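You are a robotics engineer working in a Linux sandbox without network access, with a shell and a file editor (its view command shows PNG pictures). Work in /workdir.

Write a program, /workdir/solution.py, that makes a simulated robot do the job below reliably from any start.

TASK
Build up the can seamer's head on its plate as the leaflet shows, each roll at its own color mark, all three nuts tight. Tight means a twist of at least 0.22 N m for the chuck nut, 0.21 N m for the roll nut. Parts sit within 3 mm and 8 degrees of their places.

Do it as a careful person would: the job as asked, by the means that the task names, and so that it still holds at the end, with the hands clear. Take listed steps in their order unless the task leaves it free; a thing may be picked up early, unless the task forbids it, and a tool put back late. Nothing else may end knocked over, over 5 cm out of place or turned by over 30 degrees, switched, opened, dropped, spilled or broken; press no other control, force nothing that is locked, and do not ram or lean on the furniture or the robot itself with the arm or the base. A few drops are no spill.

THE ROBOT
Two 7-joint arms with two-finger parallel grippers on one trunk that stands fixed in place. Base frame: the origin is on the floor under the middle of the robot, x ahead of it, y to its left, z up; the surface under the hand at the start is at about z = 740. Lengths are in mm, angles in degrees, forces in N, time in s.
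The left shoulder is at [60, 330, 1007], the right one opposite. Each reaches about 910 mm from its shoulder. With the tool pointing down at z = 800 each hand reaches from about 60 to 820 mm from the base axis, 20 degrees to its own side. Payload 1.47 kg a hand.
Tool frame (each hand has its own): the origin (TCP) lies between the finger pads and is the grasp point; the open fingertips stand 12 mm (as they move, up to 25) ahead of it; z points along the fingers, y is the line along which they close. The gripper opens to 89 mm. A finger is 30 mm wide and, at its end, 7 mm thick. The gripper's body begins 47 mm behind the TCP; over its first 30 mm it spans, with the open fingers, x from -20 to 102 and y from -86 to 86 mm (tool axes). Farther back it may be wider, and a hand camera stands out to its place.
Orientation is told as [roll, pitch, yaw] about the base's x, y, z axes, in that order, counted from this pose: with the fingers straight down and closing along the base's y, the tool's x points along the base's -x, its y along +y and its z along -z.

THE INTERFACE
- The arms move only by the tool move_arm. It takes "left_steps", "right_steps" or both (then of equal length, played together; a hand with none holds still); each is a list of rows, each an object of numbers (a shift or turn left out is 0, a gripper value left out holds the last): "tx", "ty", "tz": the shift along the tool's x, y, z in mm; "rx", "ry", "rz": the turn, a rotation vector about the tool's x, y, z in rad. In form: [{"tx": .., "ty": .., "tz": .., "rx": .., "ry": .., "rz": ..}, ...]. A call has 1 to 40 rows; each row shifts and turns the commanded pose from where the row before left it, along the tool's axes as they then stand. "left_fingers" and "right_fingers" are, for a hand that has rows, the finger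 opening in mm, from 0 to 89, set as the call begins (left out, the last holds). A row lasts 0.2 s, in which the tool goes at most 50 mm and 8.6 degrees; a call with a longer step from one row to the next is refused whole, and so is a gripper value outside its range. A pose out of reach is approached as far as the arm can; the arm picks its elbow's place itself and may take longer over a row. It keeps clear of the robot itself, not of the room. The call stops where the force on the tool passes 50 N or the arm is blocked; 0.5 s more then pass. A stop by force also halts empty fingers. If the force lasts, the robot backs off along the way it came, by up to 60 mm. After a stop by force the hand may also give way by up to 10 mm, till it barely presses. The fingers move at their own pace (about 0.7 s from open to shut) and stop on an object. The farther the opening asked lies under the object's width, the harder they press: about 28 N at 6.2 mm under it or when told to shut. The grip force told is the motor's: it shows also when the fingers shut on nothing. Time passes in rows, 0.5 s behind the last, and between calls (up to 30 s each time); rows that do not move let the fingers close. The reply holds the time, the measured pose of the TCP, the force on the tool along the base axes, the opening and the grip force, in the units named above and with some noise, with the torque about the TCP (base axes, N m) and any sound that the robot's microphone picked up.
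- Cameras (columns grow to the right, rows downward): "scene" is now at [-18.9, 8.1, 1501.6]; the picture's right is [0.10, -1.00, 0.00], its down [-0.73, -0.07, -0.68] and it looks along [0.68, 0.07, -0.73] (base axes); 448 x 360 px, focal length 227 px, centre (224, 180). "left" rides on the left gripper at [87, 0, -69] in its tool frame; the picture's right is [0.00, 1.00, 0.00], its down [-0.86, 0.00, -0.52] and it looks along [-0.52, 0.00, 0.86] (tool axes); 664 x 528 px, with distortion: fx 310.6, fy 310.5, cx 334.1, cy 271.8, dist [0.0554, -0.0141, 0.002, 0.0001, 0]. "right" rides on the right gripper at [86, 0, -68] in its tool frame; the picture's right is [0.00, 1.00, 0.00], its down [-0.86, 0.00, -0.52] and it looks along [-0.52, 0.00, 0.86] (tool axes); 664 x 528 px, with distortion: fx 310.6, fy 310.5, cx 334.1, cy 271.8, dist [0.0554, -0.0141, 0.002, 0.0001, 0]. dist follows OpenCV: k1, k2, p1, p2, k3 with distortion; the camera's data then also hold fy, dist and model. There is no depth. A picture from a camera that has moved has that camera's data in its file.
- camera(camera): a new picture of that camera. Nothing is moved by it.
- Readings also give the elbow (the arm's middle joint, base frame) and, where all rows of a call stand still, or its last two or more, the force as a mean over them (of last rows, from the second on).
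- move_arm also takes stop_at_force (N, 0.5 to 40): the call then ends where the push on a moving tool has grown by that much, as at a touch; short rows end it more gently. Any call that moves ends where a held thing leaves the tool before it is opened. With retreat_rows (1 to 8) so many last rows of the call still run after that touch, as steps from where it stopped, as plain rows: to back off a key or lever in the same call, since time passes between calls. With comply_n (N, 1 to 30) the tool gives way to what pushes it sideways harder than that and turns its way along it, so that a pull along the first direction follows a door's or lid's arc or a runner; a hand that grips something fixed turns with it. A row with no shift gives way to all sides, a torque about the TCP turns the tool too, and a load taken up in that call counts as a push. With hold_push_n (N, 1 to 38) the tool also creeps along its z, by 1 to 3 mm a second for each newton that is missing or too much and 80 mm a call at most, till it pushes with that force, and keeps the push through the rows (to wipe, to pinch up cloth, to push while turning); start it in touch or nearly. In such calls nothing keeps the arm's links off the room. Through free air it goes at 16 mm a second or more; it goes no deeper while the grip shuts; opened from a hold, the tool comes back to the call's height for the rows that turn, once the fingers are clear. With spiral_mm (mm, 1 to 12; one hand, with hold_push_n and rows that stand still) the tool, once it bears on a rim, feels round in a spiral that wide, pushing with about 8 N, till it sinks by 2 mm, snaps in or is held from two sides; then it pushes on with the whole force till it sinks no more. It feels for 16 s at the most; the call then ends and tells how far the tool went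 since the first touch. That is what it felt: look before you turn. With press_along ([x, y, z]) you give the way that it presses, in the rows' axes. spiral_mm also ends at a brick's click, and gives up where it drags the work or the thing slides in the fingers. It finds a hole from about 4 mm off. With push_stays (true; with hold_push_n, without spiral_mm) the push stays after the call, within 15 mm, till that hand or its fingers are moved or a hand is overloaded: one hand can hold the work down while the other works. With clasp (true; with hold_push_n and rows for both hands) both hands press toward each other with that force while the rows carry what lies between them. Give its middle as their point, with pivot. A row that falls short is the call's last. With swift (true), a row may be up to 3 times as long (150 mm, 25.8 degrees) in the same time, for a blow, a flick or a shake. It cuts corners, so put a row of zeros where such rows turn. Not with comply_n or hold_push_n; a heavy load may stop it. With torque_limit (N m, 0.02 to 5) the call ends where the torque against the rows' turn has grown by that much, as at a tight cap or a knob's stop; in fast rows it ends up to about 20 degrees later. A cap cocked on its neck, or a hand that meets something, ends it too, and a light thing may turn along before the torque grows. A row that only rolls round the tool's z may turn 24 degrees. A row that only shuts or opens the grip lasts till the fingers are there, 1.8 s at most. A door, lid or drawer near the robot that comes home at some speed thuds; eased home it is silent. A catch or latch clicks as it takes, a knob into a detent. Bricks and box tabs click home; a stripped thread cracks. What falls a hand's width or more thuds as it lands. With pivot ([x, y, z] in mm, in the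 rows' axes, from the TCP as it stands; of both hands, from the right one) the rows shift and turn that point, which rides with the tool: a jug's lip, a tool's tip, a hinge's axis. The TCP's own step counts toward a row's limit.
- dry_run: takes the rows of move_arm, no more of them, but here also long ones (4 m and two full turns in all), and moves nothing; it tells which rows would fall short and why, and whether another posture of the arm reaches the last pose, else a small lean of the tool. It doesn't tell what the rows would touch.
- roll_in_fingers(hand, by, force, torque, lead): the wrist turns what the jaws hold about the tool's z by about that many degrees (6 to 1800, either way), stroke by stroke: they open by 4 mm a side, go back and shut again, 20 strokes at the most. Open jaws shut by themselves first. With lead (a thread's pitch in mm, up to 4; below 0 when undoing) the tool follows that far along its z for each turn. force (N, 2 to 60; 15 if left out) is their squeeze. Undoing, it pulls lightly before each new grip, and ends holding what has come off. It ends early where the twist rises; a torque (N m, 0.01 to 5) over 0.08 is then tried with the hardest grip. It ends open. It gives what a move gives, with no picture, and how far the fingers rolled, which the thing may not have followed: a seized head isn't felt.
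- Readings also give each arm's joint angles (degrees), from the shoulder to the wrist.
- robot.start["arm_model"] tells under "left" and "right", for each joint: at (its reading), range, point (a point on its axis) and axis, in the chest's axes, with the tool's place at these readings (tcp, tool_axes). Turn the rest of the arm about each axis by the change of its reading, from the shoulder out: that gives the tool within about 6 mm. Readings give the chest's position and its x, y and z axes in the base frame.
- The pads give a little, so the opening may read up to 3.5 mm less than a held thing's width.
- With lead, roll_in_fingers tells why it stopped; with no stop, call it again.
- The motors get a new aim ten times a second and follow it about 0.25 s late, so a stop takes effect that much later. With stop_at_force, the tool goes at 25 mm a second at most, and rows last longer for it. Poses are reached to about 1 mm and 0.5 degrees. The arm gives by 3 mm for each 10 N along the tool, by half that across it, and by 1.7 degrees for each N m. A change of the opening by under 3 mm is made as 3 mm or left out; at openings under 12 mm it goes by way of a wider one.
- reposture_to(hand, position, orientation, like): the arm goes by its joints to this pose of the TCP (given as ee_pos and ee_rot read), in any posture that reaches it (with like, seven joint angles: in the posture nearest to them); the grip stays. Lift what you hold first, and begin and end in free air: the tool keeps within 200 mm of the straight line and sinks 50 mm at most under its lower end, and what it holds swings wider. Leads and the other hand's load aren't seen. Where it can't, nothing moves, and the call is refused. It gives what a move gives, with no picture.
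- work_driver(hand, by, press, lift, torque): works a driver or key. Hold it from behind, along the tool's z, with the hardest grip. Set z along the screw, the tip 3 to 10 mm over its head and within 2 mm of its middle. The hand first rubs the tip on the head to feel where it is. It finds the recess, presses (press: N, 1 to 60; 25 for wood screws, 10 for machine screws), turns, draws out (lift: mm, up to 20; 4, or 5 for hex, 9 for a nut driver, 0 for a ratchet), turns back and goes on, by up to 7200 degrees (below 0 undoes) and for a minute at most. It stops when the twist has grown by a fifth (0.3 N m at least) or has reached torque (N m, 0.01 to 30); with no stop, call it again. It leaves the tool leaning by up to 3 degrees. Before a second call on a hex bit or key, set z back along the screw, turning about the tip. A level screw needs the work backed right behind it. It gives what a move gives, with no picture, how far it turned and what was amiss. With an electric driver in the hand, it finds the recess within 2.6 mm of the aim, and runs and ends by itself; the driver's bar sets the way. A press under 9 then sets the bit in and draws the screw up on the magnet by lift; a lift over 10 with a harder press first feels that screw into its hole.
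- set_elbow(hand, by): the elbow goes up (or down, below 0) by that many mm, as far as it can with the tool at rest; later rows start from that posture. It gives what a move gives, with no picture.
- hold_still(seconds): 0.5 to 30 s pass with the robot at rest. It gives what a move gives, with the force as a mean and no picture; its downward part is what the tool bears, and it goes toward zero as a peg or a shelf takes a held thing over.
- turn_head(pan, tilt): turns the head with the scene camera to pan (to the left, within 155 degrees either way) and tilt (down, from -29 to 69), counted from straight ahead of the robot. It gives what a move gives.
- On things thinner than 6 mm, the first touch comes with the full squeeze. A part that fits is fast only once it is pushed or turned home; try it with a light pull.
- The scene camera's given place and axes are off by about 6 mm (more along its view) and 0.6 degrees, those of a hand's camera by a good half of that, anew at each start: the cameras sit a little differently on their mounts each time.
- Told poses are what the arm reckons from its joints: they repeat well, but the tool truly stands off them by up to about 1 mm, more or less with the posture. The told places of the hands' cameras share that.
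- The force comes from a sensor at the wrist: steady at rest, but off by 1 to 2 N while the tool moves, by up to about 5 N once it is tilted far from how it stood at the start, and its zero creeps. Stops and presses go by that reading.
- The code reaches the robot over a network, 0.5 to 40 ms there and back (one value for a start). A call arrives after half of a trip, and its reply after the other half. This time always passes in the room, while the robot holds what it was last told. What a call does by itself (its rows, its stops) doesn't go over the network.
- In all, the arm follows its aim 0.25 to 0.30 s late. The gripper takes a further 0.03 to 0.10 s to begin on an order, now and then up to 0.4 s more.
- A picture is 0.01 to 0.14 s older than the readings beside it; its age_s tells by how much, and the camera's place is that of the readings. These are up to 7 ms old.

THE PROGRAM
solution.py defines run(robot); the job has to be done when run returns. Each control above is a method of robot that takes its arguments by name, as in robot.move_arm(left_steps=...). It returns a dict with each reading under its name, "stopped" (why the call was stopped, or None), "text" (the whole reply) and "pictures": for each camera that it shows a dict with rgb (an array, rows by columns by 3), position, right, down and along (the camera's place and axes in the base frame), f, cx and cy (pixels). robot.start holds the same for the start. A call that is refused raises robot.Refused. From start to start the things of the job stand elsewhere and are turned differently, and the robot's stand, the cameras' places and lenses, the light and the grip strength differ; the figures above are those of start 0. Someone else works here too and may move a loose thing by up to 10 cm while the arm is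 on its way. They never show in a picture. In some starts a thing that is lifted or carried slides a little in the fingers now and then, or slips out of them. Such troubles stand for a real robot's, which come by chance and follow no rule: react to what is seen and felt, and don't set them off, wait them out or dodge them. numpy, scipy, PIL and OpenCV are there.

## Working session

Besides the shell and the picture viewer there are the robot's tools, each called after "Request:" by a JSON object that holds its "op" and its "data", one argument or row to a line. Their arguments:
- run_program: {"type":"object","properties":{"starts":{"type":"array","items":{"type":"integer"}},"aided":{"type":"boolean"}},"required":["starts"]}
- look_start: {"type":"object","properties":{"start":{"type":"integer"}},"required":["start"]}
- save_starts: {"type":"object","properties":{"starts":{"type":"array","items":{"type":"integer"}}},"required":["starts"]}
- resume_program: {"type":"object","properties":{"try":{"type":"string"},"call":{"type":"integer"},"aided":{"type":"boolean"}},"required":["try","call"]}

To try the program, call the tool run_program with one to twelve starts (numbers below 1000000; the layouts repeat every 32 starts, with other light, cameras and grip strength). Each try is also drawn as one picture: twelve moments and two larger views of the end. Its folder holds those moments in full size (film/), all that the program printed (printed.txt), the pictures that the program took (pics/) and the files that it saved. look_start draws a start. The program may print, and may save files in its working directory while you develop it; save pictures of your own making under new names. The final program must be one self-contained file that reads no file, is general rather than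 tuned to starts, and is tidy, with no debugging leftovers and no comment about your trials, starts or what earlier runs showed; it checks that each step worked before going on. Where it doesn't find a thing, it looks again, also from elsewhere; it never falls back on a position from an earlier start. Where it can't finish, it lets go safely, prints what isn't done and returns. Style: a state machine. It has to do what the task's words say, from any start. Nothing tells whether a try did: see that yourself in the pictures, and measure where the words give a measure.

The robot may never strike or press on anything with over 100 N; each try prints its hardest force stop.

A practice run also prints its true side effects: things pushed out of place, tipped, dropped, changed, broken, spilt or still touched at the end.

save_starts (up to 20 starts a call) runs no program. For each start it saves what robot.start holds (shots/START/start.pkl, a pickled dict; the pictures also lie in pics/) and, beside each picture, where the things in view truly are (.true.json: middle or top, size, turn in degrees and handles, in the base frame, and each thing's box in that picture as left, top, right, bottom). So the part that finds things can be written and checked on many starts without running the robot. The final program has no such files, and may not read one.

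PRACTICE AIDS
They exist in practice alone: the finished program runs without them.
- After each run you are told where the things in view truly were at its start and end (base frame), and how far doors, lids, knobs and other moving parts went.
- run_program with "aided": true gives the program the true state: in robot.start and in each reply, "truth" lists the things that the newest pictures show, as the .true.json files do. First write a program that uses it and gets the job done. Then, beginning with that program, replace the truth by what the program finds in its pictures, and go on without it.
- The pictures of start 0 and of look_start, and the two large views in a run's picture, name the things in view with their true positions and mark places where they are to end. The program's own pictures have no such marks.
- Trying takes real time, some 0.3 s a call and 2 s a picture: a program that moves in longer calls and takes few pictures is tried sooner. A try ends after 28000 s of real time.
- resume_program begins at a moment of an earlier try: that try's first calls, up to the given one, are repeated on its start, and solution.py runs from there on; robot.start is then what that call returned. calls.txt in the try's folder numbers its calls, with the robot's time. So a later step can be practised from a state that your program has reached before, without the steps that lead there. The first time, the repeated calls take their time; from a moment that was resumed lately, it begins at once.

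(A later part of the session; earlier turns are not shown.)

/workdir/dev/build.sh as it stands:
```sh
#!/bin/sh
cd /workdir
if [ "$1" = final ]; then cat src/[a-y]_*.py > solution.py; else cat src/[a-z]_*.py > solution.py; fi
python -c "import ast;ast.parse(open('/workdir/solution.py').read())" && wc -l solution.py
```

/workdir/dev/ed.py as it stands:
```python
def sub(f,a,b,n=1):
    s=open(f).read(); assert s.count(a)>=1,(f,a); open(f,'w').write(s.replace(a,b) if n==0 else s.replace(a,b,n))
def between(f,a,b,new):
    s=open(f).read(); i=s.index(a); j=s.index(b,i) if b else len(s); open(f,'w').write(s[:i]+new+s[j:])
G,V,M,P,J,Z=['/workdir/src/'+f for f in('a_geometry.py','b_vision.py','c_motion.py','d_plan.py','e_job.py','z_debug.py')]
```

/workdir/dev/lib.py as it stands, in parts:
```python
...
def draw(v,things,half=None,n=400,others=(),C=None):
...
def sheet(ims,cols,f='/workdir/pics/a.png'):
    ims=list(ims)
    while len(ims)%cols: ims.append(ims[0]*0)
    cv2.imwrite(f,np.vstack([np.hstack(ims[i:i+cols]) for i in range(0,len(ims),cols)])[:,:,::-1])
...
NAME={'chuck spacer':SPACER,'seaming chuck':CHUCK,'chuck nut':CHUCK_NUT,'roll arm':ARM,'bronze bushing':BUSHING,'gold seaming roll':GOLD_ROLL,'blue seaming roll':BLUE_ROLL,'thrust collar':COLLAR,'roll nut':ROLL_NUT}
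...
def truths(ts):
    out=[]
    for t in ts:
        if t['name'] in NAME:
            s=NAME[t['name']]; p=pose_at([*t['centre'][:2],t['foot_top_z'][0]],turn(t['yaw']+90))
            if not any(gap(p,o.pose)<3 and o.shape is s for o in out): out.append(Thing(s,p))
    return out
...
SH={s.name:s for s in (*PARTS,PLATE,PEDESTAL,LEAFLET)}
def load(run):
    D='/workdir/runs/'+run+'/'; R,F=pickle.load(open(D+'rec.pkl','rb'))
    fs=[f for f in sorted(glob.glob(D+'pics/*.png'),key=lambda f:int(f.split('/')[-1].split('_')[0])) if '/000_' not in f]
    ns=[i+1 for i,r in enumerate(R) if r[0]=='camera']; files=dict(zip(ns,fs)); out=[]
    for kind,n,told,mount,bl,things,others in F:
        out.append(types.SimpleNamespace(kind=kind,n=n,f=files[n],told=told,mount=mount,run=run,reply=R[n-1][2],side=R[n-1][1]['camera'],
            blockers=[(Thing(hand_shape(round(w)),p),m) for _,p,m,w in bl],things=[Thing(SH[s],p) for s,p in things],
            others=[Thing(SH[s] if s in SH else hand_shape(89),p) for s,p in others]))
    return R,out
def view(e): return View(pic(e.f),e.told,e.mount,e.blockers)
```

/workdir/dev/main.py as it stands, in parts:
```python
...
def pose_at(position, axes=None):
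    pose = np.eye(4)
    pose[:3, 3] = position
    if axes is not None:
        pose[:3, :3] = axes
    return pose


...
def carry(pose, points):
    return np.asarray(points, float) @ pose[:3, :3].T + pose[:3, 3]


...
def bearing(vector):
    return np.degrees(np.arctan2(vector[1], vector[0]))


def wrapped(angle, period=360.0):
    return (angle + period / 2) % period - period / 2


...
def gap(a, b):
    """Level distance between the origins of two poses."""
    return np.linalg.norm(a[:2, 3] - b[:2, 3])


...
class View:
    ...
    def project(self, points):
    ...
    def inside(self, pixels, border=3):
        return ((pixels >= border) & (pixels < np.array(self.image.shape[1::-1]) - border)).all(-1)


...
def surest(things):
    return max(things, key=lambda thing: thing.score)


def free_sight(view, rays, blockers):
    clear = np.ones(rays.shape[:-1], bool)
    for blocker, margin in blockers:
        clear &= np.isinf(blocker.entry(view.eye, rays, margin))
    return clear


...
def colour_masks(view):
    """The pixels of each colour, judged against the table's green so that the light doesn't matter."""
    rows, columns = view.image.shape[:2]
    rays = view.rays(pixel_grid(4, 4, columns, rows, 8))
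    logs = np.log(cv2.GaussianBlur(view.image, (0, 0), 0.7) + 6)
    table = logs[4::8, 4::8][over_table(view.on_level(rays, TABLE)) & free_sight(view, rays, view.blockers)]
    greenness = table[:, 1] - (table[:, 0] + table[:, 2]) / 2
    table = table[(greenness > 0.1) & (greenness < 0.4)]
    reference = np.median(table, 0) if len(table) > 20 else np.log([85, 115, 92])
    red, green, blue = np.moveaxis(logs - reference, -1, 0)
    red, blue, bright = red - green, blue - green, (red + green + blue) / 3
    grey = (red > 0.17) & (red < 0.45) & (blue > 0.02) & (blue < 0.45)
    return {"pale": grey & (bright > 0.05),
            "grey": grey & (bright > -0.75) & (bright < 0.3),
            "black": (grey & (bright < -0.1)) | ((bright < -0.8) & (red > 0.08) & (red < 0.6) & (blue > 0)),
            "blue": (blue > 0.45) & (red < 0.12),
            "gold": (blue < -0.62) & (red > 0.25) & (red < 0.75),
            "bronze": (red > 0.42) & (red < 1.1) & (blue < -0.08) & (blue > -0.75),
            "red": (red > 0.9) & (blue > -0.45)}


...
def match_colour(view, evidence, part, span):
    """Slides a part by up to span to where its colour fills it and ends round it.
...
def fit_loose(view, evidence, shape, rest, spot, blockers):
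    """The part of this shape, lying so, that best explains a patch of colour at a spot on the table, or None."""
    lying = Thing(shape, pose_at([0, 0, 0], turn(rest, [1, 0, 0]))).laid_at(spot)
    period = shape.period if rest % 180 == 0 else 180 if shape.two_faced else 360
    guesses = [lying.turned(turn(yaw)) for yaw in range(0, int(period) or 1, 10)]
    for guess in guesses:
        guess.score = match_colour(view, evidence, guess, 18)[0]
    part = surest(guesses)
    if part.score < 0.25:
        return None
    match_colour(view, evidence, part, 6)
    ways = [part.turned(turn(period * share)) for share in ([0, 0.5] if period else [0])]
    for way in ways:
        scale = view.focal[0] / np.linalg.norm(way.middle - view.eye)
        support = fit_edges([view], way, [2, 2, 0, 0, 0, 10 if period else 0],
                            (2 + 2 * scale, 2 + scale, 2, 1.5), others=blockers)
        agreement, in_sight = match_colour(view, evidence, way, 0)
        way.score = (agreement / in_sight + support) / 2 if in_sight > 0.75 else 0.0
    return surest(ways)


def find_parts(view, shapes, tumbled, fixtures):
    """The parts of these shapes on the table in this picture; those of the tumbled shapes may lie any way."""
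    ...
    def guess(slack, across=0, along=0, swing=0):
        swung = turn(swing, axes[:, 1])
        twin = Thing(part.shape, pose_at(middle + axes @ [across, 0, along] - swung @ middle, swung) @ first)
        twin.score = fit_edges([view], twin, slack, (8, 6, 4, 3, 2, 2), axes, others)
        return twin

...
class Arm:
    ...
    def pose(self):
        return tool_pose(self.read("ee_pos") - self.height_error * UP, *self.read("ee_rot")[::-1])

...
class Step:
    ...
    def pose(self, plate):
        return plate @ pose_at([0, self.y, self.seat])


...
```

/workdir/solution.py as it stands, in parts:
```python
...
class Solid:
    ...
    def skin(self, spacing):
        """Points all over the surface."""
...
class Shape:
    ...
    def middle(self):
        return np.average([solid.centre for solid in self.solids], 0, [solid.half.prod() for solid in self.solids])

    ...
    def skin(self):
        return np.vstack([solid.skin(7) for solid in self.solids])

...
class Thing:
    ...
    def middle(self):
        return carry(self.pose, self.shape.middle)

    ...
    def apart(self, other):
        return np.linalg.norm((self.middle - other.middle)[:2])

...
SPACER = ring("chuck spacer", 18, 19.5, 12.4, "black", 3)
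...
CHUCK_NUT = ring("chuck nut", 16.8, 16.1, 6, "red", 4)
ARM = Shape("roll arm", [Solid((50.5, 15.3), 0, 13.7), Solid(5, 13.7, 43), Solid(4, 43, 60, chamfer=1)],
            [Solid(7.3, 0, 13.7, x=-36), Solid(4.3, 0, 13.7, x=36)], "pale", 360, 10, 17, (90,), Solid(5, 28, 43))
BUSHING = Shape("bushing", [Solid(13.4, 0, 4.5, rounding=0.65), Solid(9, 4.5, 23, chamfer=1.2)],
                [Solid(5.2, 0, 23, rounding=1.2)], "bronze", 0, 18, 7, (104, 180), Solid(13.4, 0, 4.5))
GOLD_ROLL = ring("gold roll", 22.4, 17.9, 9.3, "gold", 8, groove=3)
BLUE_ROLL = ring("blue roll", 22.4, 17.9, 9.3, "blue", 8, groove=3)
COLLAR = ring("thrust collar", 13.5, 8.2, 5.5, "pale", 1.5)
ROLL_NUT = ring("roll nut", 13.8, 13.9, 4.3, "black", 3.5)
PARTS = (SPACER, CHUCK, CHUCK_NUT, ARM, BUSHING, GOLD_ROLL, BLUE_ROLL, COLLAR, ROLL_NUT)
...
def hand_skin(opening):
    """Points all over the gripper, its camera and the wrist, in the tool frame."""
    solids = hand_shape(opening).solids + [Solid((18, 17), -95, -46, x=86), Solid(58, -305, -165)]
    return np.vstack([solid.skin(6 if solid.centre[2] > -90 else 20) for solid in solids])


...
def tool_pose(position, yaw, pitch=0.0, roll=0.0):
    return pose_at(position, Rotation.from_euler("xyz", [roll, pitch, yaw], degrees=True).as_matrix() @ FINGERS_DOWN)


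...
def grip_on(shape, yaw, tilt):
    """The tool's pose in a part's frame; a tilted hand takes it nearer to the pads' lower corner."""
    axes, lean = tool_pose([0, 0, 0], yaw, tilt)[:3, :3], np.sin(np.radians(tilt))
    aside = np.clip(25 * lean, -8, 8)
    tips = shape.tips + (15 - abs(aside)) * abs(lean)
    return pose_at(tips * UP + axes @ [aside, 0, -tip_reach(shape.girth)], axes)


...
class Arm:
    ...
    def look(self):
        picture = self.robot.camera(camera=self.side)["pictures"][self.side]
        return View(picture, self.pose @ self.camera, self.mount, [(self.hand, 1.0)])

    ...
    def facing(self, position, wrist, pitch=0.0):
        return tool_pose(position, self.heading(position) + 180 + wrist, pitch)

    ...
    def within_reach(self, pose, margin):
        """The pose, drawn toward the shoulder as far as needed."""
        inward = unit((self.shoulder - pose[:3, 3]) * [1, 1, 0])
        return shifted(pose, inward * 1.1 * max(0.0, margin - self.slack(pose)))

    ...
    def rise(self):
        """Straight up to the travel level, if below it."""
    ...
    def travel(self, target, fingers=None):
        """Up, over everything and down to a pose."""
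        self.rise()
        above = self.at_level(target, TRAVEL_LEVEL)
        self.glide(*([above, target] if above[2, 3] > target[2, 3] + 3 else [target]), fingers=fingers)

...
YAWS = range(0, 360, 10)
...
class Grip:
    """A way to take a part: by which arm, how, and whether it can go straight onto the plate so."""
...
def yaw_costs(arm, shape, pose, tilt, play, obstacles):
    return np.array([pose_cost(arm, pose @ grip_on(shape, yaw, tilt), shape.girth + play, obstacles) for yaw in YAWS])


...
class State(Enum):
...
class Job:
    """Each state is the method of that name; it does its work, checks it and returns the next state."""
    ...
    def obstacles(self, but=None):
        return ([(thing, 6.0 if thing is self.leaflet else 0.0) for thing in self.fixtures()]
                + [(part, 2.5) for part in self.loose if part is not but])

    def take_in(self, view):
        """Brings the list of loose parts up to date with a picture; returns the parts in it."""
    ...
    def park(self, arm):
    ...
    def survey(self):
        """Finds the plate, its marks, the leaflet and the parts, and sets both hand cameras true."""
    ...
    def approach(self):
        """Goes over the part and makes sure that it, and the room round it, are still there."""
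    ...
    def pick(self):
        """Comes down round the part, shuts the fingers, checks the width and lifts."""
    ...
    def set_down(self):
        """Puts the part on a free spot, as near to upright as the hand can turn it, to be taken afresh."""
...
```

```bash
cd /workdir; cat > dev/tipdata.py <<'E'

# ---- practice only: lay parts on their sides and photograph them
def landing_cost(held, girth, pitch):
    tool = tool_pose([0, 0, 0], 0, pitch); part = Thing(held.shape, tool @ held.pose)
    drop = max(0, part.skin[:, 2].min() - (hand_skin(round(girth)) @ tool[2, :3]).min())
    return ((part.tilt-90)/2)**2+(drop/6)**2
def _run(self):
    self.survey(); laid=[]; self.tumbled=set(PARTS)
    for shape in (SPACER,CHUCK_NUT,ARM,BUSHING,GOLD_ROLL,BLUE_ROLL,COLLAR,COLLAR,ROLL_NUT):
        try:
            best=Grip(np.inf)
            for part in self.loose:
                if part.shape is shape and not part.rest and not any(part.apart(l)<30 for l in laid):
                    for arm in self.arms:
                        c=yaw_costs(arm,shape,part.pose,-25,14,self.obstacles(part))
                        if c.min()<best.cost: best=Grip(c.min(),arm,part,grip_on(shape,YAWS[c.argmin()],-25),shape.girth,14,False)
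            if best.arm is None: continue
            self.grip=best
            if self.approach() is not State.PICK: continue
            self.pick(); self.set_down(); p=self.loose[0]; laid.append(p); arm=self.arm
            for z,w,pi in ((940,0,0),(845,-100,0),(850,10,-25),(860,110,15)):
                arm.travel(arm.within_reach(arm.facing(np.array([*p.middle[:2],z]),w,pi),20),89); seen=self.take_in(arm.look())
            if not any(p.apart(o)<25 for o in self.loose): self.loose.append(p)
        except (Dropped,Hindered) as e: print(e); self.arm.held=None; self.arm.rise(); self.park(self.arm)
    self.park(self.arm)
Job.run=_run
E
dev/build.sh; cat dev/tipdata.py >> solution.py
```

```text
1540 solution.py
```

Request:
{"op": "run_program", "data": {
  "starts": [64,71,72,75],
  "aided": true
}}

```text
start 64: the program ran to its end; ended at 618 s after 223 calls; force stops 0; side effects: none; picture: runs/017_start64/film.png
truly, at the start (base frame, mm): chuck spacer middle [524.0, -104.0, 749.0], turned 45.0 degrees; seaming chuck middle [564.0, -362.0, 748.0], turned 4.0 degrees; roll arm middle [429.0, 36.0, 770.0], turned -98.0 degrees; bronze bushing middle [636.0, 250.0, 751.0], turned -24.0 degrees; gold seaming roll middle [630.0, -192.0, 748.0], turned -147.0 degrees; thrust collar middle [441.0, 159.0, 744.0], turned 124.0 degrees; roll arm middle [750.0, -83.0, 770.0], turned -55.0 degrees; bronze bushing middle [545.0, -272.0, 751.0], turned -47.0 degrees; blue seaming roll middle [721.0, 134.0, 748.0], turned 19.0 degrees; thrust collar middle [675.0, -362.0, 744.0], turned -97.0 degrees; chuck nut middle [459.0, -159.0, 748.0], turned -26.0 degrees; roll nut middle [639.0, 373.0, 747.0], turned -62.0 degrees; roll nut middle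 [699.0, -190.0, 747.0], turned -44.0 degrees
truly, at the end (base frame, mm): chuck spacer middle [418.0, -85.0, 758.0], turned 50.0 degrees; seaming chuck middle [564.0, -362.0, 748.0], turned 4.0 degrees; roll arm middle [503.0, 107.0, 755.0], turned 82.0 degrees; bronze bushing middle [636.0, 250.0, 751.0], turned -24.0 degrees; gold seaming roll middle [428.0, 39.0, 762.0], turned -130.0 degrees; thrust collar middle [441.0, 159.0, 744.0], turned 124.0 degrees; roll arm middle [750.0, -83.0, 770.0], turned -55.0 degrees; blue seaming roll middle [538.0, 338.0, 763.0], turned 9.0 degrees; roll nut middle [649.0, 144.0, 747.0], turned -147.0 degrees
the thrust collar slipped out
calls 223 t 618.0

start 71: the program ran to its end; ended at 635 s after 224 calls; force stops 0; side effects: none; picture: runs/017_start71/film.png
truly, at the start (base frame, mm): chuck spacer middle [386.0, 255.0, 749.0], turned 115.0 degrees; seaming chuck middle [435.0, -224.0, 748.0], turned 36.0 degrees; roll arm middle [513.0, 226.0, 770.0], turned -55.0 degrees; bronze bushing middle [748.0, 126.0, 751.0], turned 47.0 degrees; gold seaming roll middle [649.0, -177.0, 748.0], turned -137.0 degrees; thrust collar middle [673.0, 176.0, 744.0], turned 165.0 degrees; roll arm middle [446.0, 123.0, 770.0], turned -110.0 degrees; bronze bushing middle [546.0, -340.0, 751.0], turned -145.0 degrees; blue seaming roll middle [773.0, 195.0, 748.0], turned 81.0 degrees; thrust collar middle [465.0, -36.0, 744.0], turned -180.0 degrees; chuck nut middle [559.0, -277.0, 748.0], turned 44.0 degrees; roll nut middle [617.0, 294.0, 747.0], turned -53.0 degrees; roll nut middle [646.0, -310.0, 747.0], turned 51.0 degrees
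truly, at the end (base frame, mm): chuck spacer middle [524.0, -129.0, 758.0], turned 90.0 degrees; seaming chuck middle [435.0, -224.0, 748.0], turned 36.0 degrees; roll arm middle [513.0, 226.0, 770.0], turned -55.0 degrees; bronze bushing middle [748.0, 126.0, 751.0], turned 47.0 degrees; gold seaming roll middle [427.0, -82.0, 762.0], turned -130.0 degrees; thrust collar middle [647.0, 166.0, 753.0], turned -7.0 degrees; roll arm middle [410.0, 61.0, 755.0], turned 34.0 degrees; blue seaming roll middle [835.0, 177.0, 748.0], turned 76.0 degrees; chuck nut middle [559.0, -277.0, 748.0], turned 44.0 degrees; roll nut middle [656.0, 264.0, 754.0], turned -123.0 degrees; roll nut middle [646.0, -310.0, 747.0], turned 51.0 degrees
the fingers missed the blue roll
calls 224 t 635.0

start 72: the program ran to its end; ended at 686 s after 251 calls; force stops 0; side effects: none; picture: runs/017_start72/film.png
truly, at the start (base frame, mm): chuck spacer middle [664.0, -81.0, 749.0], turned 173.0 degrees; seaming chuck middle [472.0, 116.0, 748.0], turned -72.0 degrees; roll arm middle [580.0, 217.0, 770.0], turned -59.0 degrees; bronze bushing middle [702.0, 225.0, 751.0], turned -44.0 degrees; gold seaming roll middle [738.0, -182.0, 748.0], turned 110.0 degrees; thrust collar middle [641.0, 442.0, 744.0], turned -129.0 degrees; roll arm middle [811.0, -334.0, 770.0], turned 91.0 degrees; bronze bushing middle [683.0, -370.0, 751.0], turned -140.0 degrees; blue seaming roll middle [762.0, 302.0, 748.0], turned 165.0 degrees; thrust collar middle [496.0, -258.0, 744.0], turned -17.0 degrees; chuck nut middle [624.0, -159.0, 748.0], turned 79.0 degrees; roll nut middle [576.0, 309.0, 747.0], turned -42.0 degrees; roll nut middle [665.0, -264.0, 747.0], turned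 -162.0 degrees
truly, at the end (base frame, mm): chuck spacer middle [511.0, -101.0, 758.0], turned -150.0 degrees; seaming chuck middle [472.0, 116.0, 748.0], turned -72.0 degrees; roll arm middle [580.0, 217.0, 770.0], turned -59.0 degrees; bronze bushing middle [702.0, 225.0, 751.0], turned -44.0 degrees; gold seaming roll middle [386.0, -53.0, 763.0], turned 26.0 degrees; thrust collar middle [679.0, 385.0, 754.0], turned -6.0 degrees; roll arm middle [811.0, -334.0, 770.0], turned 91.0 degrees; bronze bushing middle [418.0, 33.0, 751.0], turned 62.0 degrees; blue seaming roll middle [483.0, 390.0, 762.0], turned -169.0 degrees; chuck nut middle [463.0, -30.0, 756.0], turned 70.0 degrees; roll nut middle [568.0, 292.0, 747.0], turned -97.0 degrees; roll nut middle [665.0, -264.0, 747.0], turned -162.0 degrees
the roll arm slipped out
calls 251 t 685.5

start 75: the program ran to its end; ended at 769 s after 266 calls; force stops 0; side effects: none; picture: runs/017_start75/film.png
truly, at the start (base frame, mm): chuck spacer middle [491.0, 142.0, 749.0], turned 42.0 degrees; seaming chuck middle [635.0, -28.0, 748.0], turned -27.0 degrees; roll arm middle [795.0, 403.0, 770.0], turned -111.0 degrees; bronze bushing middle [515.0, 276.0, 751.0], turned 28.0 degrees; gold seaming roll middle [766.0, -126.0, 748.0], turned -109.0 degrees; thrust collar middle [609.0, 399.0, 744.0], turned 153.0 degrees; roll arm middle [728.0, -26.0, 770.0], turned 172.0 degrees; bronze bushing middle [521.0, -12.0, 751.0], turned -137.0 degrees; blue seaming roll middle [716.0, 308.0, 748.0], turned 15.0 degrees; thrust collar middle [610.0, -126.0, 744.0], turned 20.0 degrees; chuck nut middle [506.0, -126.0, 748.0], turned -20.0 degrees; roll nut middle [605.0, 537.0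, 747.0], turned -15.0 degrees; roll nut middle [688.0, -214.0, 747.0], turned 80.0 degrees
truly, at the end (base frame, mm): chuck spacer middle [478.0, 67.0, 758.0], turned -11.0 degrees; seaming chuck middle [635.0, -28.0, 748.0], turned -27.0 degrees; roll arm middle [795.0, 403.0, 770.0], turned -111.0 degrees; bronze bushing middle [515.0, 276.0, 751.0], turned 28.0 degrees; gold seaming roll middle [427.0, 72.0, 763.0], turned 89.0 degrees; thrust collar middle [626.0, 383.0, 744.0], turned -56.0 degrees; roll arm middle [510.0, 152.0, 770.0], turned -109.0 degrees; blue seaming roll middle [488.0, 381.0, 762.0], turned 30.0 degrees; chuck nut middle [389.0, -9.0, 757.0], turned 30.0 degrees; roll nut middle [725.0, 331.0, 747.0], turned -62.0 degrees; roll nut middle [688.0, -214.0, 747.0], turned 80.0 degrees
the arm fell short
calls 266 t 768.7
```

```bash
cd /workdir/dev; python tipset.py; cat > t26.py <<'E'
from lib import *
from collections import defaultdict
from multiprocessing import Pool
S=pickle.load(open('tipset.pkl','rb')); runs={}
def one(a):
    run,n,name,t=a
    if run not in runs: runs[run]=load(run)
    e=[e for e in runs[run][1] if e.kind=='parts' and e.n==n][0]; v=view(e); s=SH[name]; t0=time.time()
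    shapes=[p for p in PARTS if p.colour==s.colour]
    ps=find_parts(v,shapes,{s},e.others); C=np.array(t['centre'])
    near=[p for p in ps if np.linalg.norm((carry(p.pose,[0,0,p.shape.height/2])-C)[:2])<22]
    res='miss'; info=None
    if near:
        p=near[0]; d=np.linalg.norm((carry(p.pose,[0,0,p.shape.height/2])-C)[:2]); dy=wrapped(bearing(p.pose[:,0])-t['yaw']-90,90) if t['tilt']>170 else wrapped(bearing(p.pose[:,2])-t['yaw'],180)
        info=(p.shape.name,round(p.tilt),round(d,1),round(dy),round(p.score,2))
        res='ok' if p.shape is s and abs(p.tilt-t['tilt'])<20 and d<5 else 'wrong'
    return name,round(t['tilt'],-1),res,info,run,n,round(np.linalg.norm(v.eye-C)),time.time()-t0,[(p.shape.name,p.pose) for p in near],C
if __name__=='__main__':
    sel=[a for a in S if len(sys.argv)<2 or any(k in a[2] for k in sys.argv[1:])]
    with Pool(2) as p: out=p.map(one,sel,8)
    pickle.dump(out,open('tipres.pkl','wb')); D=defaultdict(list)
    for o in out: D[o[:2]].append(o)
    for k,L in sorted(D.items()):
        ok=[o[3] for o in L if o[2]=='ok']
        print(k,len(L),'ok',len(ok),'wrong',sum(o[2]=='wrong' for o in L),'miss',sum(o[2]=='miss' for o in L),'near-miss',sum(o[2]!='ok' and o[6]<230 for o in L),'/',sum(o[6]<230 for o in L),'dy',[i[3] for i in ok][:40],'minscore',min([i[4] for i in ok],default=0),'%.1fs'%np.mean([o[7] for o in L]))
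E
OMP_NUM_THREADS=1 OPENBLAS_NUM_THREADS=1 python t26.py
```

```text
330
Counter({('chuck spacer', 90): 76, ('bushing', 100): 50, ('chuck nut', 90): 47, ('roll nut', 90): 30, ('blue roll', 90): 28, ('roll arm', 90): 27, ('seaming chuck', 180): 23, ('gold roll', 90): 23, ('thrust collar', 90): 21, ('blue roll', 130): 3, ('bushing', 180): 2})
('blue roll', 90) 28 ok 25 wrong 0 miss 3 near-miss 3 / 10 dy [-90, -69, -89, -87, -89, 88, -70, 88, 87, 81, -88, 81, 87, 82, 87, -70, 80, -89, 89, 88, 90, 86, 90, 89, 88] minscore 0.52 0.1s
('blue roll', 130) 3 ok 0 wrong 3 miss 0 near-miss 0 / 0 dy [] minscore 0 0.1s
('bushing', 100) 50 ok 39 wrong 7 miss 4 near-miss 5 / 24 dy [50, 77, 78, -89, -88, -89, -84, -85, -48, -74, -47, -52, -48, -46, -66, -61, 65, 87, 85, 86, -51, 87, 87, -88, 86, 67, -90, -48, -50, -50, -50, -69, -13, -78, -77, -78, -76, -32, -72] minscore 0.55 0.1s
('bushing', 180) 2 ok 2 wrong 0 miss 0 near-miss 0 / 1 dy [17, 17] minscore 0.76 0.2s
('chuck nut', 90) 47 ok 46 wrong 1 miss 0 near-miss 0 / 19 dy [88, -90, 90, -90, -90, 90, 90, -35, 82, -90, 85, 90, 68, 89, -73, 88, -89, 80, -89, 90, -87, -87, -89, 89, 87, -86, 87, 87, 73, -90, -90, -89, -90, 89, -89, -89, -87, 89, 84, 90] minscore 0.55 0.1s
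('chuck spacer', 90) 76 ok 61 wrong 7 miss 8 near-miss 8 / 36 dy [-89, -20, -90, 90, 90, -90, 30, 90, 89, -80, -83, -89, -90, -90, 68, -90, 80, 90, 90, 90, -90, 89, -89, 73, -81, -89, 70, -72, 90, 89, -90, 72, -90, -90, -78, -25, 88, -90, 89, -49] minscore 0.53 0.1s
('gold roll', 90) 23 ok 13 wrong 1 miss 9 near-miss 4 / 12 dy [-89, 90, 80, 84, 89, 79, -88, -73, -74, 83, 87, -85, -85] minscore 0.53 0.1s
('roll arm', 90) 27 ok 23 wrong 0 miss 4 near-miss 2 / 10 dy [-1, -1, -1, -1, -1, -1, -1, -1, 4, 4, 3, 4, 3, 3, 3, 3, 4, 4, 3, 4, 3, 4, 4] minscore 0.75 1.9s
('roll nut', 90) 30 ok 18 wrong 1 miss 11 near-miss 6 / 14 dy [89, 89, -58, 86, -90, 83, 90, -85, 47, -59, 69, 66, -89, 90, -89, 74, -89, -88] minscore 0.52 0.1s
('seaming chuck', 180) 23 ok 21 wrong 0 miss 2 near-miss 2 / 18 dy [0, 0, 0, -1, -1, 0, 1, 1, -1, 0, 0, 0, 2, 2, 1, 0, -4, 0, -2, 0, 1] minscore 0.79 0.8s
('thrust collar', 90) 21 ok 21 wrong 0 miss 0 near-miss 0 / 11 dy [-90, -89, 90, -89, -89, 90, 89, -89, -89, -89, -90, -90, -90, 90, -89, 90, 90, -90, -88, 90, -89] minscore 0.83 0.8s
```

```bash
cd /workdir/dev; cp -r ../src /tmp/src_v3; cat > t27.py <<'E'
# upright regression: every recorded parts picture against the truth
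from lib import *
from collections import defaultdict
from multiprocessing import Pool
def one(run):
    R,F=load(run); out=[]
    for e in [e for e in F if e.kind=='parts']:
        tr=[t for t in e.reply.get('truth') or [] if t['name'] in NAME]
        if any(t.get('tilt',0)>20 for t in tr): continue
        v=view(e); done=[o.shape for o in e.others]; t0=time.time()
        ps=find_parts(v,PARTS,set(PARTS) if TUM else set(),e.others); dt=time.time()-t0
        T=[t for t in truths(tr) if t.pose[2,3]<745]
        for t in T:
            d=np.linalg.norm(t.middle-v.eye); P=t.skin
            clear=v.inside(v.project(P),10).all() and free_sight(v,P-v.eye,v.blockers+[(o,3) for o in e.others+[x for x in T if x is not t]]).all()
            m=[p for p in ps if p.apart(t)<15]
            if clear and d<480: out.append((t.shape.name,'near' if d<230 else 'far','miss' if not m else 'ok' if m[0].shape is t.shape and not m[0].rest else 'wrong',gap(m[0].pose,t.pose) if m else 0,run,e.n,m and (m[0].shape.name,m[0].rest)))
        for p in ps:
            if all(p.apart(t)>15 for t in T): out.append((p.shape.name,'near' if np.linalg.norm(p.middle-v.eye)<230 else 'far','ghost',0,run,e.n,(p.middle.round(),p.rest,round(p.score,2))))
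        out.append(('time','','ok',dt,run,e.n,0))
    return out
TUM=int(sys.argv[1])
if __name__=='__main__':
    with Pool(2) as p: out=sum(p.map(one,sys.argv[2:],1),[])
    D=defaultdict(list)
    for o in out: D[o[:2]].append(o)
    for k,L in sorted(D.items()): print('%-14s %-4s'%k,{r:sum(o[2]==r for o in L) for r in('ok','miss','wrong','ghost')},'err',np.percentile([o[3] for o in L if o[2]=='ok'] or [0],[50,99]))
    for o in [o for o in out if o[2] in('wrong','ghost')][:25]: print(o)
E
export OMP_NUM_THREADS=1 OPENBLAS_NUM_THREADS=1; time python t27.py 0 016_start{36,37,38,39,40,41} 
```

```text
blue roll      far  {'ok': 1, 'miss': 17, 'wrong': 0, 'ghost': 1} err [0.53 0.53]
blue roll      near {'ok': 8, 'miss': 0, 'wrong': 0, 'ghost': 0} err [0.7  1.92]
bushing        far  {'ok': 8, 'miss': 52, 'wrong': 0, 'ghost': 29} err [1.11 1.9 ]
bushing        near {'ok': 21, 'miss': 0, 'wrong': 0, 'ghost': 0} err [0.77 1.86]
chuck nut      far  {'ok': 8, 'miss': 26, 'wrong': 0, 'ghost': 13} err [0.72 1.5 ]
chuck nut      near {'ok': 7, 'miss': 0, 'wrong': 0, 'ghost': 0} err [0.46 1.1 ]
chuck spacer   far  {'ok': 1, 'miss': 26, 'wrong': 2, 'ghost': 1} err [0.62 0.62]
chuck spacer   near {'ok': 6, 'miss': 0, 'wrong': 0, 'ghost': 0} err [0.57 1.43]
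gold roll      far  {'ok': 7, 'miss': 33, 'wrong': 0, 'ghost': 15} err [1.02 3.1 ]
gold roll      near {'ok': 11, 'miss': 0, 'wrong': 0, 'ghost': 0} err [0.71 1.8 ]
roll arm       far  {'ok': 4, 'miss': 34, 'wrong': 0, 'ghost': 4} err [0.75 1.15]
roll arm       near {'ok': 13, 'miss': 0, 'wrong': 0, 'ghost': 0} err [0.92 1.31]
roll nut       far  {'ok': 28, 'miss': 44, 'wrong': 0, 'ghost': 37} err [1.36 2.63]
roll nut       near {'ok': 26, 'miss': 0, 'wrong': 0, 'ghost': 0} err [0.58 2.14]
seaming chuck  far  {'ok': 6, 'miss': 27, 'wrong': 0, 'ghost': 9} err [1.01 1.41]
seaming chuck  near {'ok': 8, 'miss': 0, 'wrong': 0, 'ghost': 0} err [0.7  1.31]
thrust collar  far  {'ok': 26, 'miss': 53, 'wrong': 0, 'ghost': 21} err [0.86 2.62]
thrust collar  near {'ok': 18, 'miss': 0, 'wrong': 0, 'ghost': 0} err [0.74 1.63]
time                {'ok': 186, 'miss': 0, 'wrong': 0, 'ghost': 0} err [0.58 2.32]
('thrust collar', 'far', 'ghost', 0, '016_start36', 41, (array([685., 272., 744.]), 0, np.float64(0.79)))
('roll nut', 'far', 'ghost', 0, '016_start36', 41, (array([416., 470., 747.]), 0, np.float64(0.57)))
('bushing', 'far', 'ghost', 0, '016_start36', 41, (array([738., 169., 750.]), 0, np.float64(0.56)))
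('bushing', 'far', 'ghost', 0, '016_start36', 41, (array([584., 250., 750.]), 0, np.float64(0.54)))
('thrust collar', 'far', 'ghost', 0, '016_start36', 41, (array([747.,  60., 744.]), 0, np.float64(0.7)))
('roll nut', 'far', 'ghost', 0, '016_start36', 41, (array([ 806., -230.,  747.]), 0, np.float64(0.57)))
('bushing', 'far', 'ghost', 0, '016_start36', 41, (array([486.,  72., 750.]), 0, np.float64(0.55)))
('roll nut', 'far', 'ghost', 0, '016_start36', 41, (array([541., 142., 747.]), 0, np.float64(0.54)))
('thrust collar', 'far', 'ghost', 0, '016_start36', 41, (array([678., 382., 744.]), 0, np.float64(0.97)))
('chuck nut', 'far', 'ghost', 0, '016_start36', 41, (array([543., 390., 748.]), 0, np.float64(0.87)))
('roll arm', 'far', 'ghost', 0, '016_start36', 41, (array([328., 242., 749.]), 0, np.float64(0.87)))
('gold roll', 'far', 'ghost', 0, '016_start36', 41, (array([475., 214., 749.]), 0, np.float64(0.87)))
('bushing', 'far', 'ghost', 0, '016_start36', 41, (array([403., 229., 750.]), 0, np.float64(0.84)))
('roll nut', 'far', 'ghost', 0, '016_start36', 41, (array([415., 337., 747.]), 0, np.float64(0.84)))
('seaming chuck', 'far', 'ghost', 0, '016_start36', 41, (array([542., 272., 748.]), 0, np.float64(0.84)))
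('bushing', 'far', 'ghost', 0, '016_start36', 41, (array([695., -85., 750.]), 0, np.float64(0.66)))
('gold roll', 'far', 'ghost', 0, '016_start36', 41, (array([708., -27., 749.]), 0, np.float64(0.57)))
('bushing', 'far', 'ghost', 0, '016_start36', 41, (array([647., -51., 750.]), 0, np.float64(0.55)))
('thrust collar', 'far', 'ghost', 0, '016_start36', 41, (array([ 634., -300.,  744.]), 0, np.float64(0.72)))
('roll nut', 'far', 'ghost', 0, '016_start36', 41, (array([ 712., -303.,  747.]), 0, np.float64(0.55)))
('bushing', 'far', 'ghost', 0, '016_start36', 41, (array([462.,  53., 750.]), 0, np.float64(0.53)))
('gold roll', 'far', 'ghost', 0, '016_start36', 41, (array([492.,   5., 749.]), 0, np.float64(0.53)))
('roll nut', 'far', 'ghost', 0, '016_start36', 41, (array([527., 113., 747.]), 0, np.float64(0.52)))
('roll nut', 'far', 'ghost', 0, '016_start36', 41, (array([307., -11., 747.]), 0, np.float64(0.53)))
('thrust collar', 'far', 'ghost', 0, '016_start36', 41, (array([476., 162., 744.]), 0, np.float64(0.71)))
real	1m22.716s
user	2m18.476s
sys	0m0.262s
```

```bash
cd /workdir/dev; python - <<'E'
from ed import *
sub('lib.py',"    for kind,n,told,mount,bl,things,others in F:\n","""    eyes={n:np.array(json.load(open(f[:-4]+'.json'))['position']) for n,f in files.items()}
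    for kind,n,told,mount,bl,things,others in F:
        if np.linalg.norm(eyes[n]-told[:3,3])>9: n=min((k for k in eyes if k<=n),key=lambda k:np.linalg.norm(eyes[k]-told[:3,3]))
""")
E
export OMP_NUM_THREADS=1 OPENBLAS_NUM_THREADS=1; python t27.py 0 016_start{36,37,38,39,40,41} | cut -c1-130 > /tmp/base27.txt; cat /tmp/base27.txt
python - <<'E'
from ed import *
sub(V,'''"black": (grey & (bright < -0.1)) | ((bright < -0.8) & (red > 0.08) & (red < 0.6) & (blue > 0)),''',
'''"black": (grey & (bright < -0.1)) | ((bright < -0.8) & (red > 0.08) & (red < 0.6) & (blue > 0))
                     | ((bright < -1.2) & (np.maximum(red, np.abs(blue)) < 0.4)),''')
between(V,'''    part = surest(guesses)
    if part.score < 0.25:''','''    for way in ways:
        scale''','''    least = max(0.25, surest(guesses).score - 0.12)
    ways = [guess for guess in guesses if guess.score >= least]
''')
sub(V,'''    for way in ways:
        scale''','''    for way in ways:
        match_colour(view, evidence, way, 6)
        scale''')
sub(V,'''    return surest(ways)


def find_parts''','''    return surest(ways) if ways else None


def find_parts''')
E
python t26.py | cut -c1-260
```

```text
blue roll      far  {'ok': 18, 'miss': 0, 'wrong': 0, 'ghost': 0} err [0.97 2.54]
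blue roll      near {'ok': 8, 'miss': 0, 'wrong': 0, 'ghost': 0} err [0.7  1.92]
bushing        far  {'ok': 60, 'miss': 0, 'wrong': 0, 'ghost': 0} err [1.23 2.3 ]
bushing        near {'ok': 21, 'miss': 0, 'wrong': 0, 'ghost': 0} err [0.77 1.86]
chuck nut      far  {'ok': 34, 'miss': 0, 'wrong': 0, 'ghost': 0} err [0.73 3.62]
chuck nut      near {'ok': 7, 'miss': 0, 'wrong': 0, 'ghost': 0} err [0.46 1.1 ]
chuck spacer   far  {'ok': 27, 'miss': 2, 'wrong': 0, 'ghost': 0} err [0.84 2.21]
chuck spacer   near {'ok': 6, 'miss': 0, 'wrong': 0, 'ghost': 0} err [0.57 1.43]
gold roll      far  {'ok': 40, 'miss': 0, 'wrong': 0, 'ghost': 0} err [1.01 3.26]
gold roll      near {'ok': 11, 'miss': 0, 'wrong': 0, 'ghost': 0} err [0.71 1.8 ]
roll arm       far  {'ok': 38, 'miss': 0, 'wrong': 0, 'ghost': 0} err [1.05 2.54]
roll arm       near {'ok': 13, 'miss': 0, 'wrong': 0, 'ghost': 0} err [0.92 1.31]
roll nut       far  {'ok': 72, 'miss': 0, 'wrong': 0, 'ghost': 0} err [1.26 3.34]
roll nut       near {'ok': 26, 'miss': 0, 'wrong': 0, 'ghost': 0} err [0.58 2.14]
seaming chuck  far  {'ok': 33, 'miss': 0, 'wrong': 0, 'ghost': 0} err [0.99 2.84]
seaming chuck  near {'ok': 8, 'miss': 0, 'wrong': 0, 'ghost': 0} err [0.7  1.31]
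thrust collar  far  {'ok': 79, 'miss': 0, 'wrong': 0, 'ghost': 0} err [0.82 2.64]
thrust collar  near {'ok': 18, 'miss': 0, 'wrong': 0, 'ghost': 0} err [0.74 1.63]
time                {'ok': 186, 'miss': 0, 'wrong': 0, 'ghost': 0} err [0.56 1.49]
('blue roll', 90) 28 ok 28 wrong 0 miss 0 near-miss 0 / 10 dy [-90, -89, -89, 86, -87, -89, 89, 89, 88, -89, 88, 87, 87, 87, 87, 87, 89, -86, 89, -90, 89, 89, -88, 90, 86, 90, 89, -90] minscore 0.58 0.2s
('blue roll', 130) 3 ok 0 wrong 3 miss 0 near-miss 0 / 0 dy [] minscore 0 0.3s
('bushing', 100) 50 ok 50 wrong 0 miss 0 near-miss 0 / 24 dy [49, 77, 78, -89, -88, -89, -84, -85, -49, -48, -48, -48, -53, -48, -49, -49, -50, -50, 84, 86, 85, 87, 82, 87, 87, 87, 87, 85, 86, 86, -50, -48, -50, -50, -50, -50, -50, -48, -60, -49] minscore 0.59
('bushing', 180) 2 ok 2 wrong 0 miss 0 near-miss 0 / 1 dy [17, 17] minscore 0.76 0.9s
('chuck nut', 90) 47 ok 47 wrong 0 miss 0 near-miss 0 / 19 dy [88, -90, 90, -90, -90, 90, -89, 89, -89, -89, -90, -89, -90, 68, -89, 89, 88, -89, 80, -89, 89, -89, -88, -90, 89, 88, -90, 90, 89, 89, 90, -89, -89, -89, 89, -89, -89, -87, 89, -90] minscore 0.62 
('chuck spacer', 90) 76 ok 72 wrong 3 miss 1 near-miss 2 / 36 dy [-89, 89, 90, 90, 90, -90, -89, -90, -89, -81, -89, 90, -90, 90, -90, -90, 90, -89, -90, -90, -90, 89, -90, -90, 90, -90, 90, -90, 89, -89, 90, -59, -89, 89, -90, 90, 90, 89, 90, -89] minscore 0.
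('gold roll', 90) 23 ok 18 wrong 1 miss 4 near-miss 2 / 12 dy [-89, -88, 90, -89, -87, 89, -90, -88, -88, -84, -87, -86, -83, -86, -87, 88, -88, -87] minscore 0.52 0.4s
('roll arm', 90) 27 ok 24 wrong 0 miss 3 near-miss 1 / 10 dy [-1, -1, -1, -1, -1, -1, -1, -1, -1, 4, 4, 3, 4, 3, 3, 3, 3, 4, 4, 3, 4, 3, 4, 4] minscore 0.75 3.0s
('roll nut', 90) 30 ok 30 wrong 0 miss 0 near-miss 0 / 14 dy [89, 88, 88, -89, -90, -90, 90, -90, -90, -89, 90, 90, 89, -90, 89, 89, 89, 88, 89, 89, -88, -89, 89, -88, -87, -88, 89, -89, -90, -89] minscore 0.74 0.2s
('seaming chuck', 180) 23 ok 21 wrong 0 miss 2 near-miss 2 / 18 dy [5, 0, 0, 2, -1, 2, 1, 1, -1, 0, 0, 0, 2, 2, 0, -1, 5, 1, -2, 0, -3] minscore 0.79 2.1s
('thrust collar', 90) 21 ok 21 wrong 0 miss 0 near-miss 0 / 11 dy [-90, -89, 90, -89, -89, 89, 89, -89, -88, -89, -89, -89, -88, 90, -89, 90, 90, -90, -88, 90, -89] minscore 0.84 2.0s
```

```bash
cd /workdir/dev; export OMP_NUM_THREADS=1 OPENBLAS_NUM_THREADS=1; cat > t28.py <<'E'
from lib import *
out=pickle.load(open('tipres.pkl','rb')); ims=[]; runs={}
for name,tilt,res,info,run,n,d,dt,near,C in out:
    if res!='ok' and tilt!=130 or (res=='ok' and name=='bushing' and n%5==0):
        if run not in runs: runs[run]=load(run)
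        e=[e for e in runs[run][1] if e.kind=='parts' and e.n==n][0]; v=view(e); th=[Thing(SH[a],b) for a,b in near] or [Thing(ROLL_NUT,pose_at([0,0,0]))]
        h=70 if 'arm' in name else 40; m=colour_masks(v)[SH[name].colour]
        im=draw(v,th,h,190,C=C); cv2.putText(im,'%s %d %s'%(run[4:],n,res),(2,14),0,.45,(255,255,0),1); ims.append(im)
        v.image=np.dstack([m*255.]*3).astype(np.float32); ims.append(draw(v,[Thing(ROLL_NUT,pose_at([0,0,0]))],h,190,C=C))
print(len(ims)); sheet(ims[:48],8)
E
python t28.py; python t27.py 0 016_start{36,37,38,39,40,41} | cut -c1-130 | diff - /tmp/base27.txt | grep '^<'
```

```text
46
< chuck spacer   far  {'ok': 29, 'miss': 0, 'wrong': 0, 'ghost': 0} err [0.82 2.22]
< chuck spacer   near {'ok': 6, 'miss': 0, 'wrong': 0, 'ghost': 0} err [0.57 1.44]
< roll nut       far  {'ok': 72, 'miss': 0, 'wrong': 0, 'ghost': 0} err [1.17 2.86]
< seaming chuck  far  {'ok': 33, 'miss': 0, 'wrong': 0, 'ghost': 0} err [0.97 2.86]
< time                {'ok': 186, 'miss': 0, 'wrong': 0, 'ghost': 0} err [1.15 3.14]
```

View /workdir/pics/a.png

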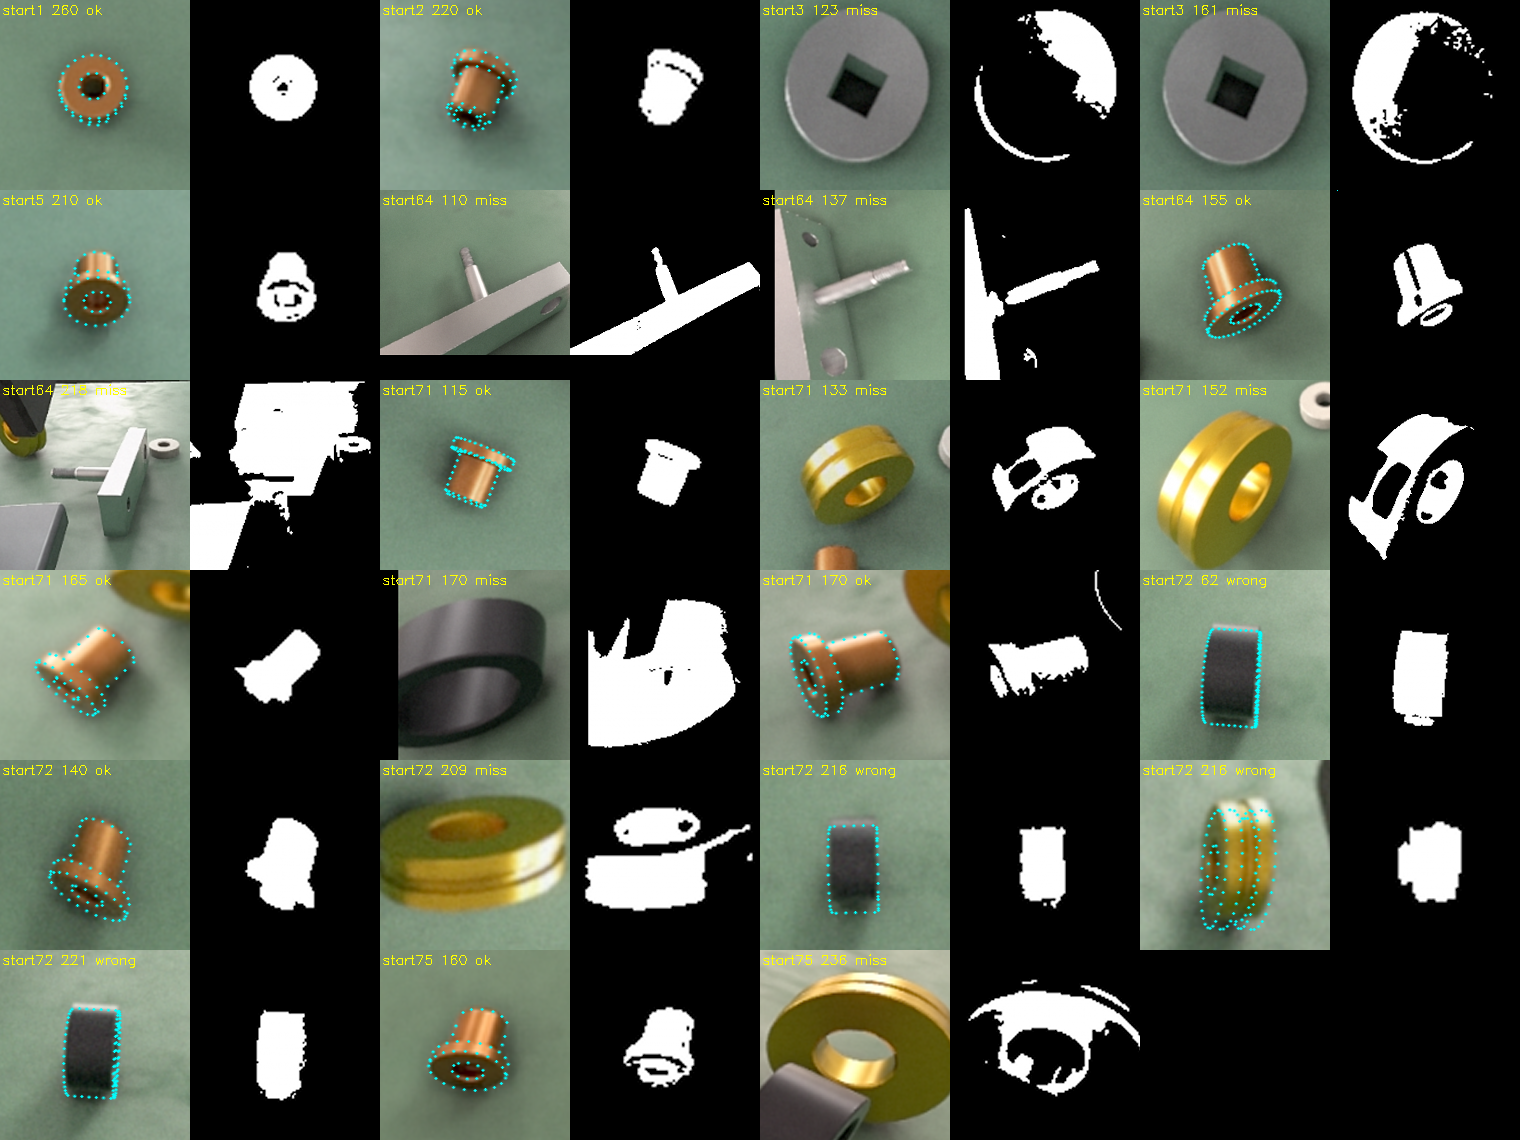

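```bash
cd /workdir/dev; export OMP_NUM_THREADS=1 OPENBLAS_NUM_THREADS=1; python - <<'E'
from ed import *
sub(V,'"gold": (blue < -0.62) & (red > 0.25) & (red < 0.75),','"gold": (blue < -0.62) & (red > 0) & (red < 0.75),')
sub(V,'"pale": grey & (bright > 0.05),','"pale": grey & (bright > -0.2),')
E
python t26.py gold chuck collar arm| sed 's/dy \[.*\]//'; python t27.py 0 016_start{36,37,38,39,40,41} | cut -c1-130 | diff - /tmp/base27.txt | grep '^<'; python - <<'E'
import pickle
print([(o[0],o[3],o[4],o[5],o[6]) for o in pickle.load(open('tipres.pkl','rb')) if o[2]=='wrong'])
E
```

```text
('chuck nut', 90) 47 ok 47 wrong 0 miss 0 near-miss 0 / 19  minscore 0.62 0.1s
('chuck spacer', 90) 76 ok 72 wrong 3 miss 1 near-miss 2 / 36  minscore 0.57 0.2s
('gold roll', 90) 23 ok 22 wrong 1 miss 0 near-miss 0 / 12  minscore 0.56 0.2s
('roll arm', 90) 27 ok 24 wrong 0 miss 3 near-miss 1 / 10  minscore 0.75 3.0s
('seaming chuck', 180) 23 ok 23 wrong 0 miss 0 near-miss 0 / 18  minscore 0.8 2.1s
('thrust collar', 90) 21 ok 21 wrong 0 miss 0 near-miss 0 / 11  minscore 0.84 1.8s
< chuck spacer   far  {'ok': 29, 'miss': 0, 'wrong': 0, 'ghost': 0} err [0.82 2.22]
< chuck spacer   near {'ok': 6, 'miss': 0, 'wrong': 0, 'ghost': 0} err [0.57 1.44]
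< gold roll      far  {'ok': 40, 'miss': 0, 'wrong': 0, 'ghost': 0} err [0.98 3.27]
< gold roll      near {'ok': 11, 'miss': 0, 'wrong': 0, 'ghost': 0} err [0.7  1.79]
< roll arm       far  {'ok': 38, 'miss': 0, 'wrong': 0, 'ghost': 0} err [1.04 2.55]
< roll arm       near {'ok': 13, 'miss': 0, 'wrong': 0, 'ghost': 0} err [0.92 1.3 ]
< roll nut       far  {'ok': 69, 'miss': 0, 'wrong': 3, 'ghost': 0} err [1.16 2.89]
< seaming chuck  far  {'ok': 33, 'miss': 0, 'wrong': 0, 'ghost': 0} err [0.96 2.8 ]
< thrust collar  far  {'ok': 79, 'miss': 0, 'wrong': 0, 'ghost': 0} err [0.79 2.62]
< thrust collar  near {'ok': 18, 'miss': 0, 'wrong': 0, 'ghost': 0} err [0.75 1.62]
< time                {'ok': 186, 'miss': 0, 'wrong': 0, 'ghost': 0} err [1.16 3.08]
< ('roll nut', 'far', 'wrong', np.float64(7.932079689127283), '016_start36', 11, ('thrust collar', 0))
< ('roll nut', 'far', 'wrong', np.float64(9.09991863344001), '016_start38', 124, ('thrust collar', 0))
< ('roll nut', 'far', 'wrong', np.float64(10.465699989842355), '016_start41', 61, ('thrust collar', 0))
[('chuck spacer', ('chuck spacer', 90, np.float64(5.5), -89, np.float64(0.73)), '017_start72', 62, 170), ('chuck spacer', ('chuck spacer', 90, np.float64(6.9), 90, np.float64(0.78)), '017_start72', 216, 310), ('gold roll', ('gold roll', 90, np.float64(7.6), -89, np.float64(0.58)), '017_start72', 216, 372), ('chuck spacer', ('chuck spacer', 90, np.float64(6.0), -89, np.float64(0.71)), '017_start72', 221, 230)]
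```

```bash
cd /workdir/dev; export OMP_NUM_THREADS=1 OPENBLAS_NUM_THREADS=1; python - <<'E'
from ed import *
sub(V,'"pale": grey & (bright > -0.2),','"pale": grey & (bright > 0.05),')
E
cat > t29.py <<'E'
from lib import *
ims=[]
for run in ('016_start36','016_start37','016_start39','016_start41','016_start13','016_start0'):
    R,F=load(run); P=[e for e in F if e.kind=='post']
    for e in (P[1],P[7],P[-3]):
        v=view(e); C=np.array([*e.others[0].pose[:2,3],790]); ims.append(draw(v,[Thing(ROLL_NUT,pose_at([0,0,0]))],105,250,C=C))
sheet(ims,6)
E
python t29.py
```

```text
(no output)
```

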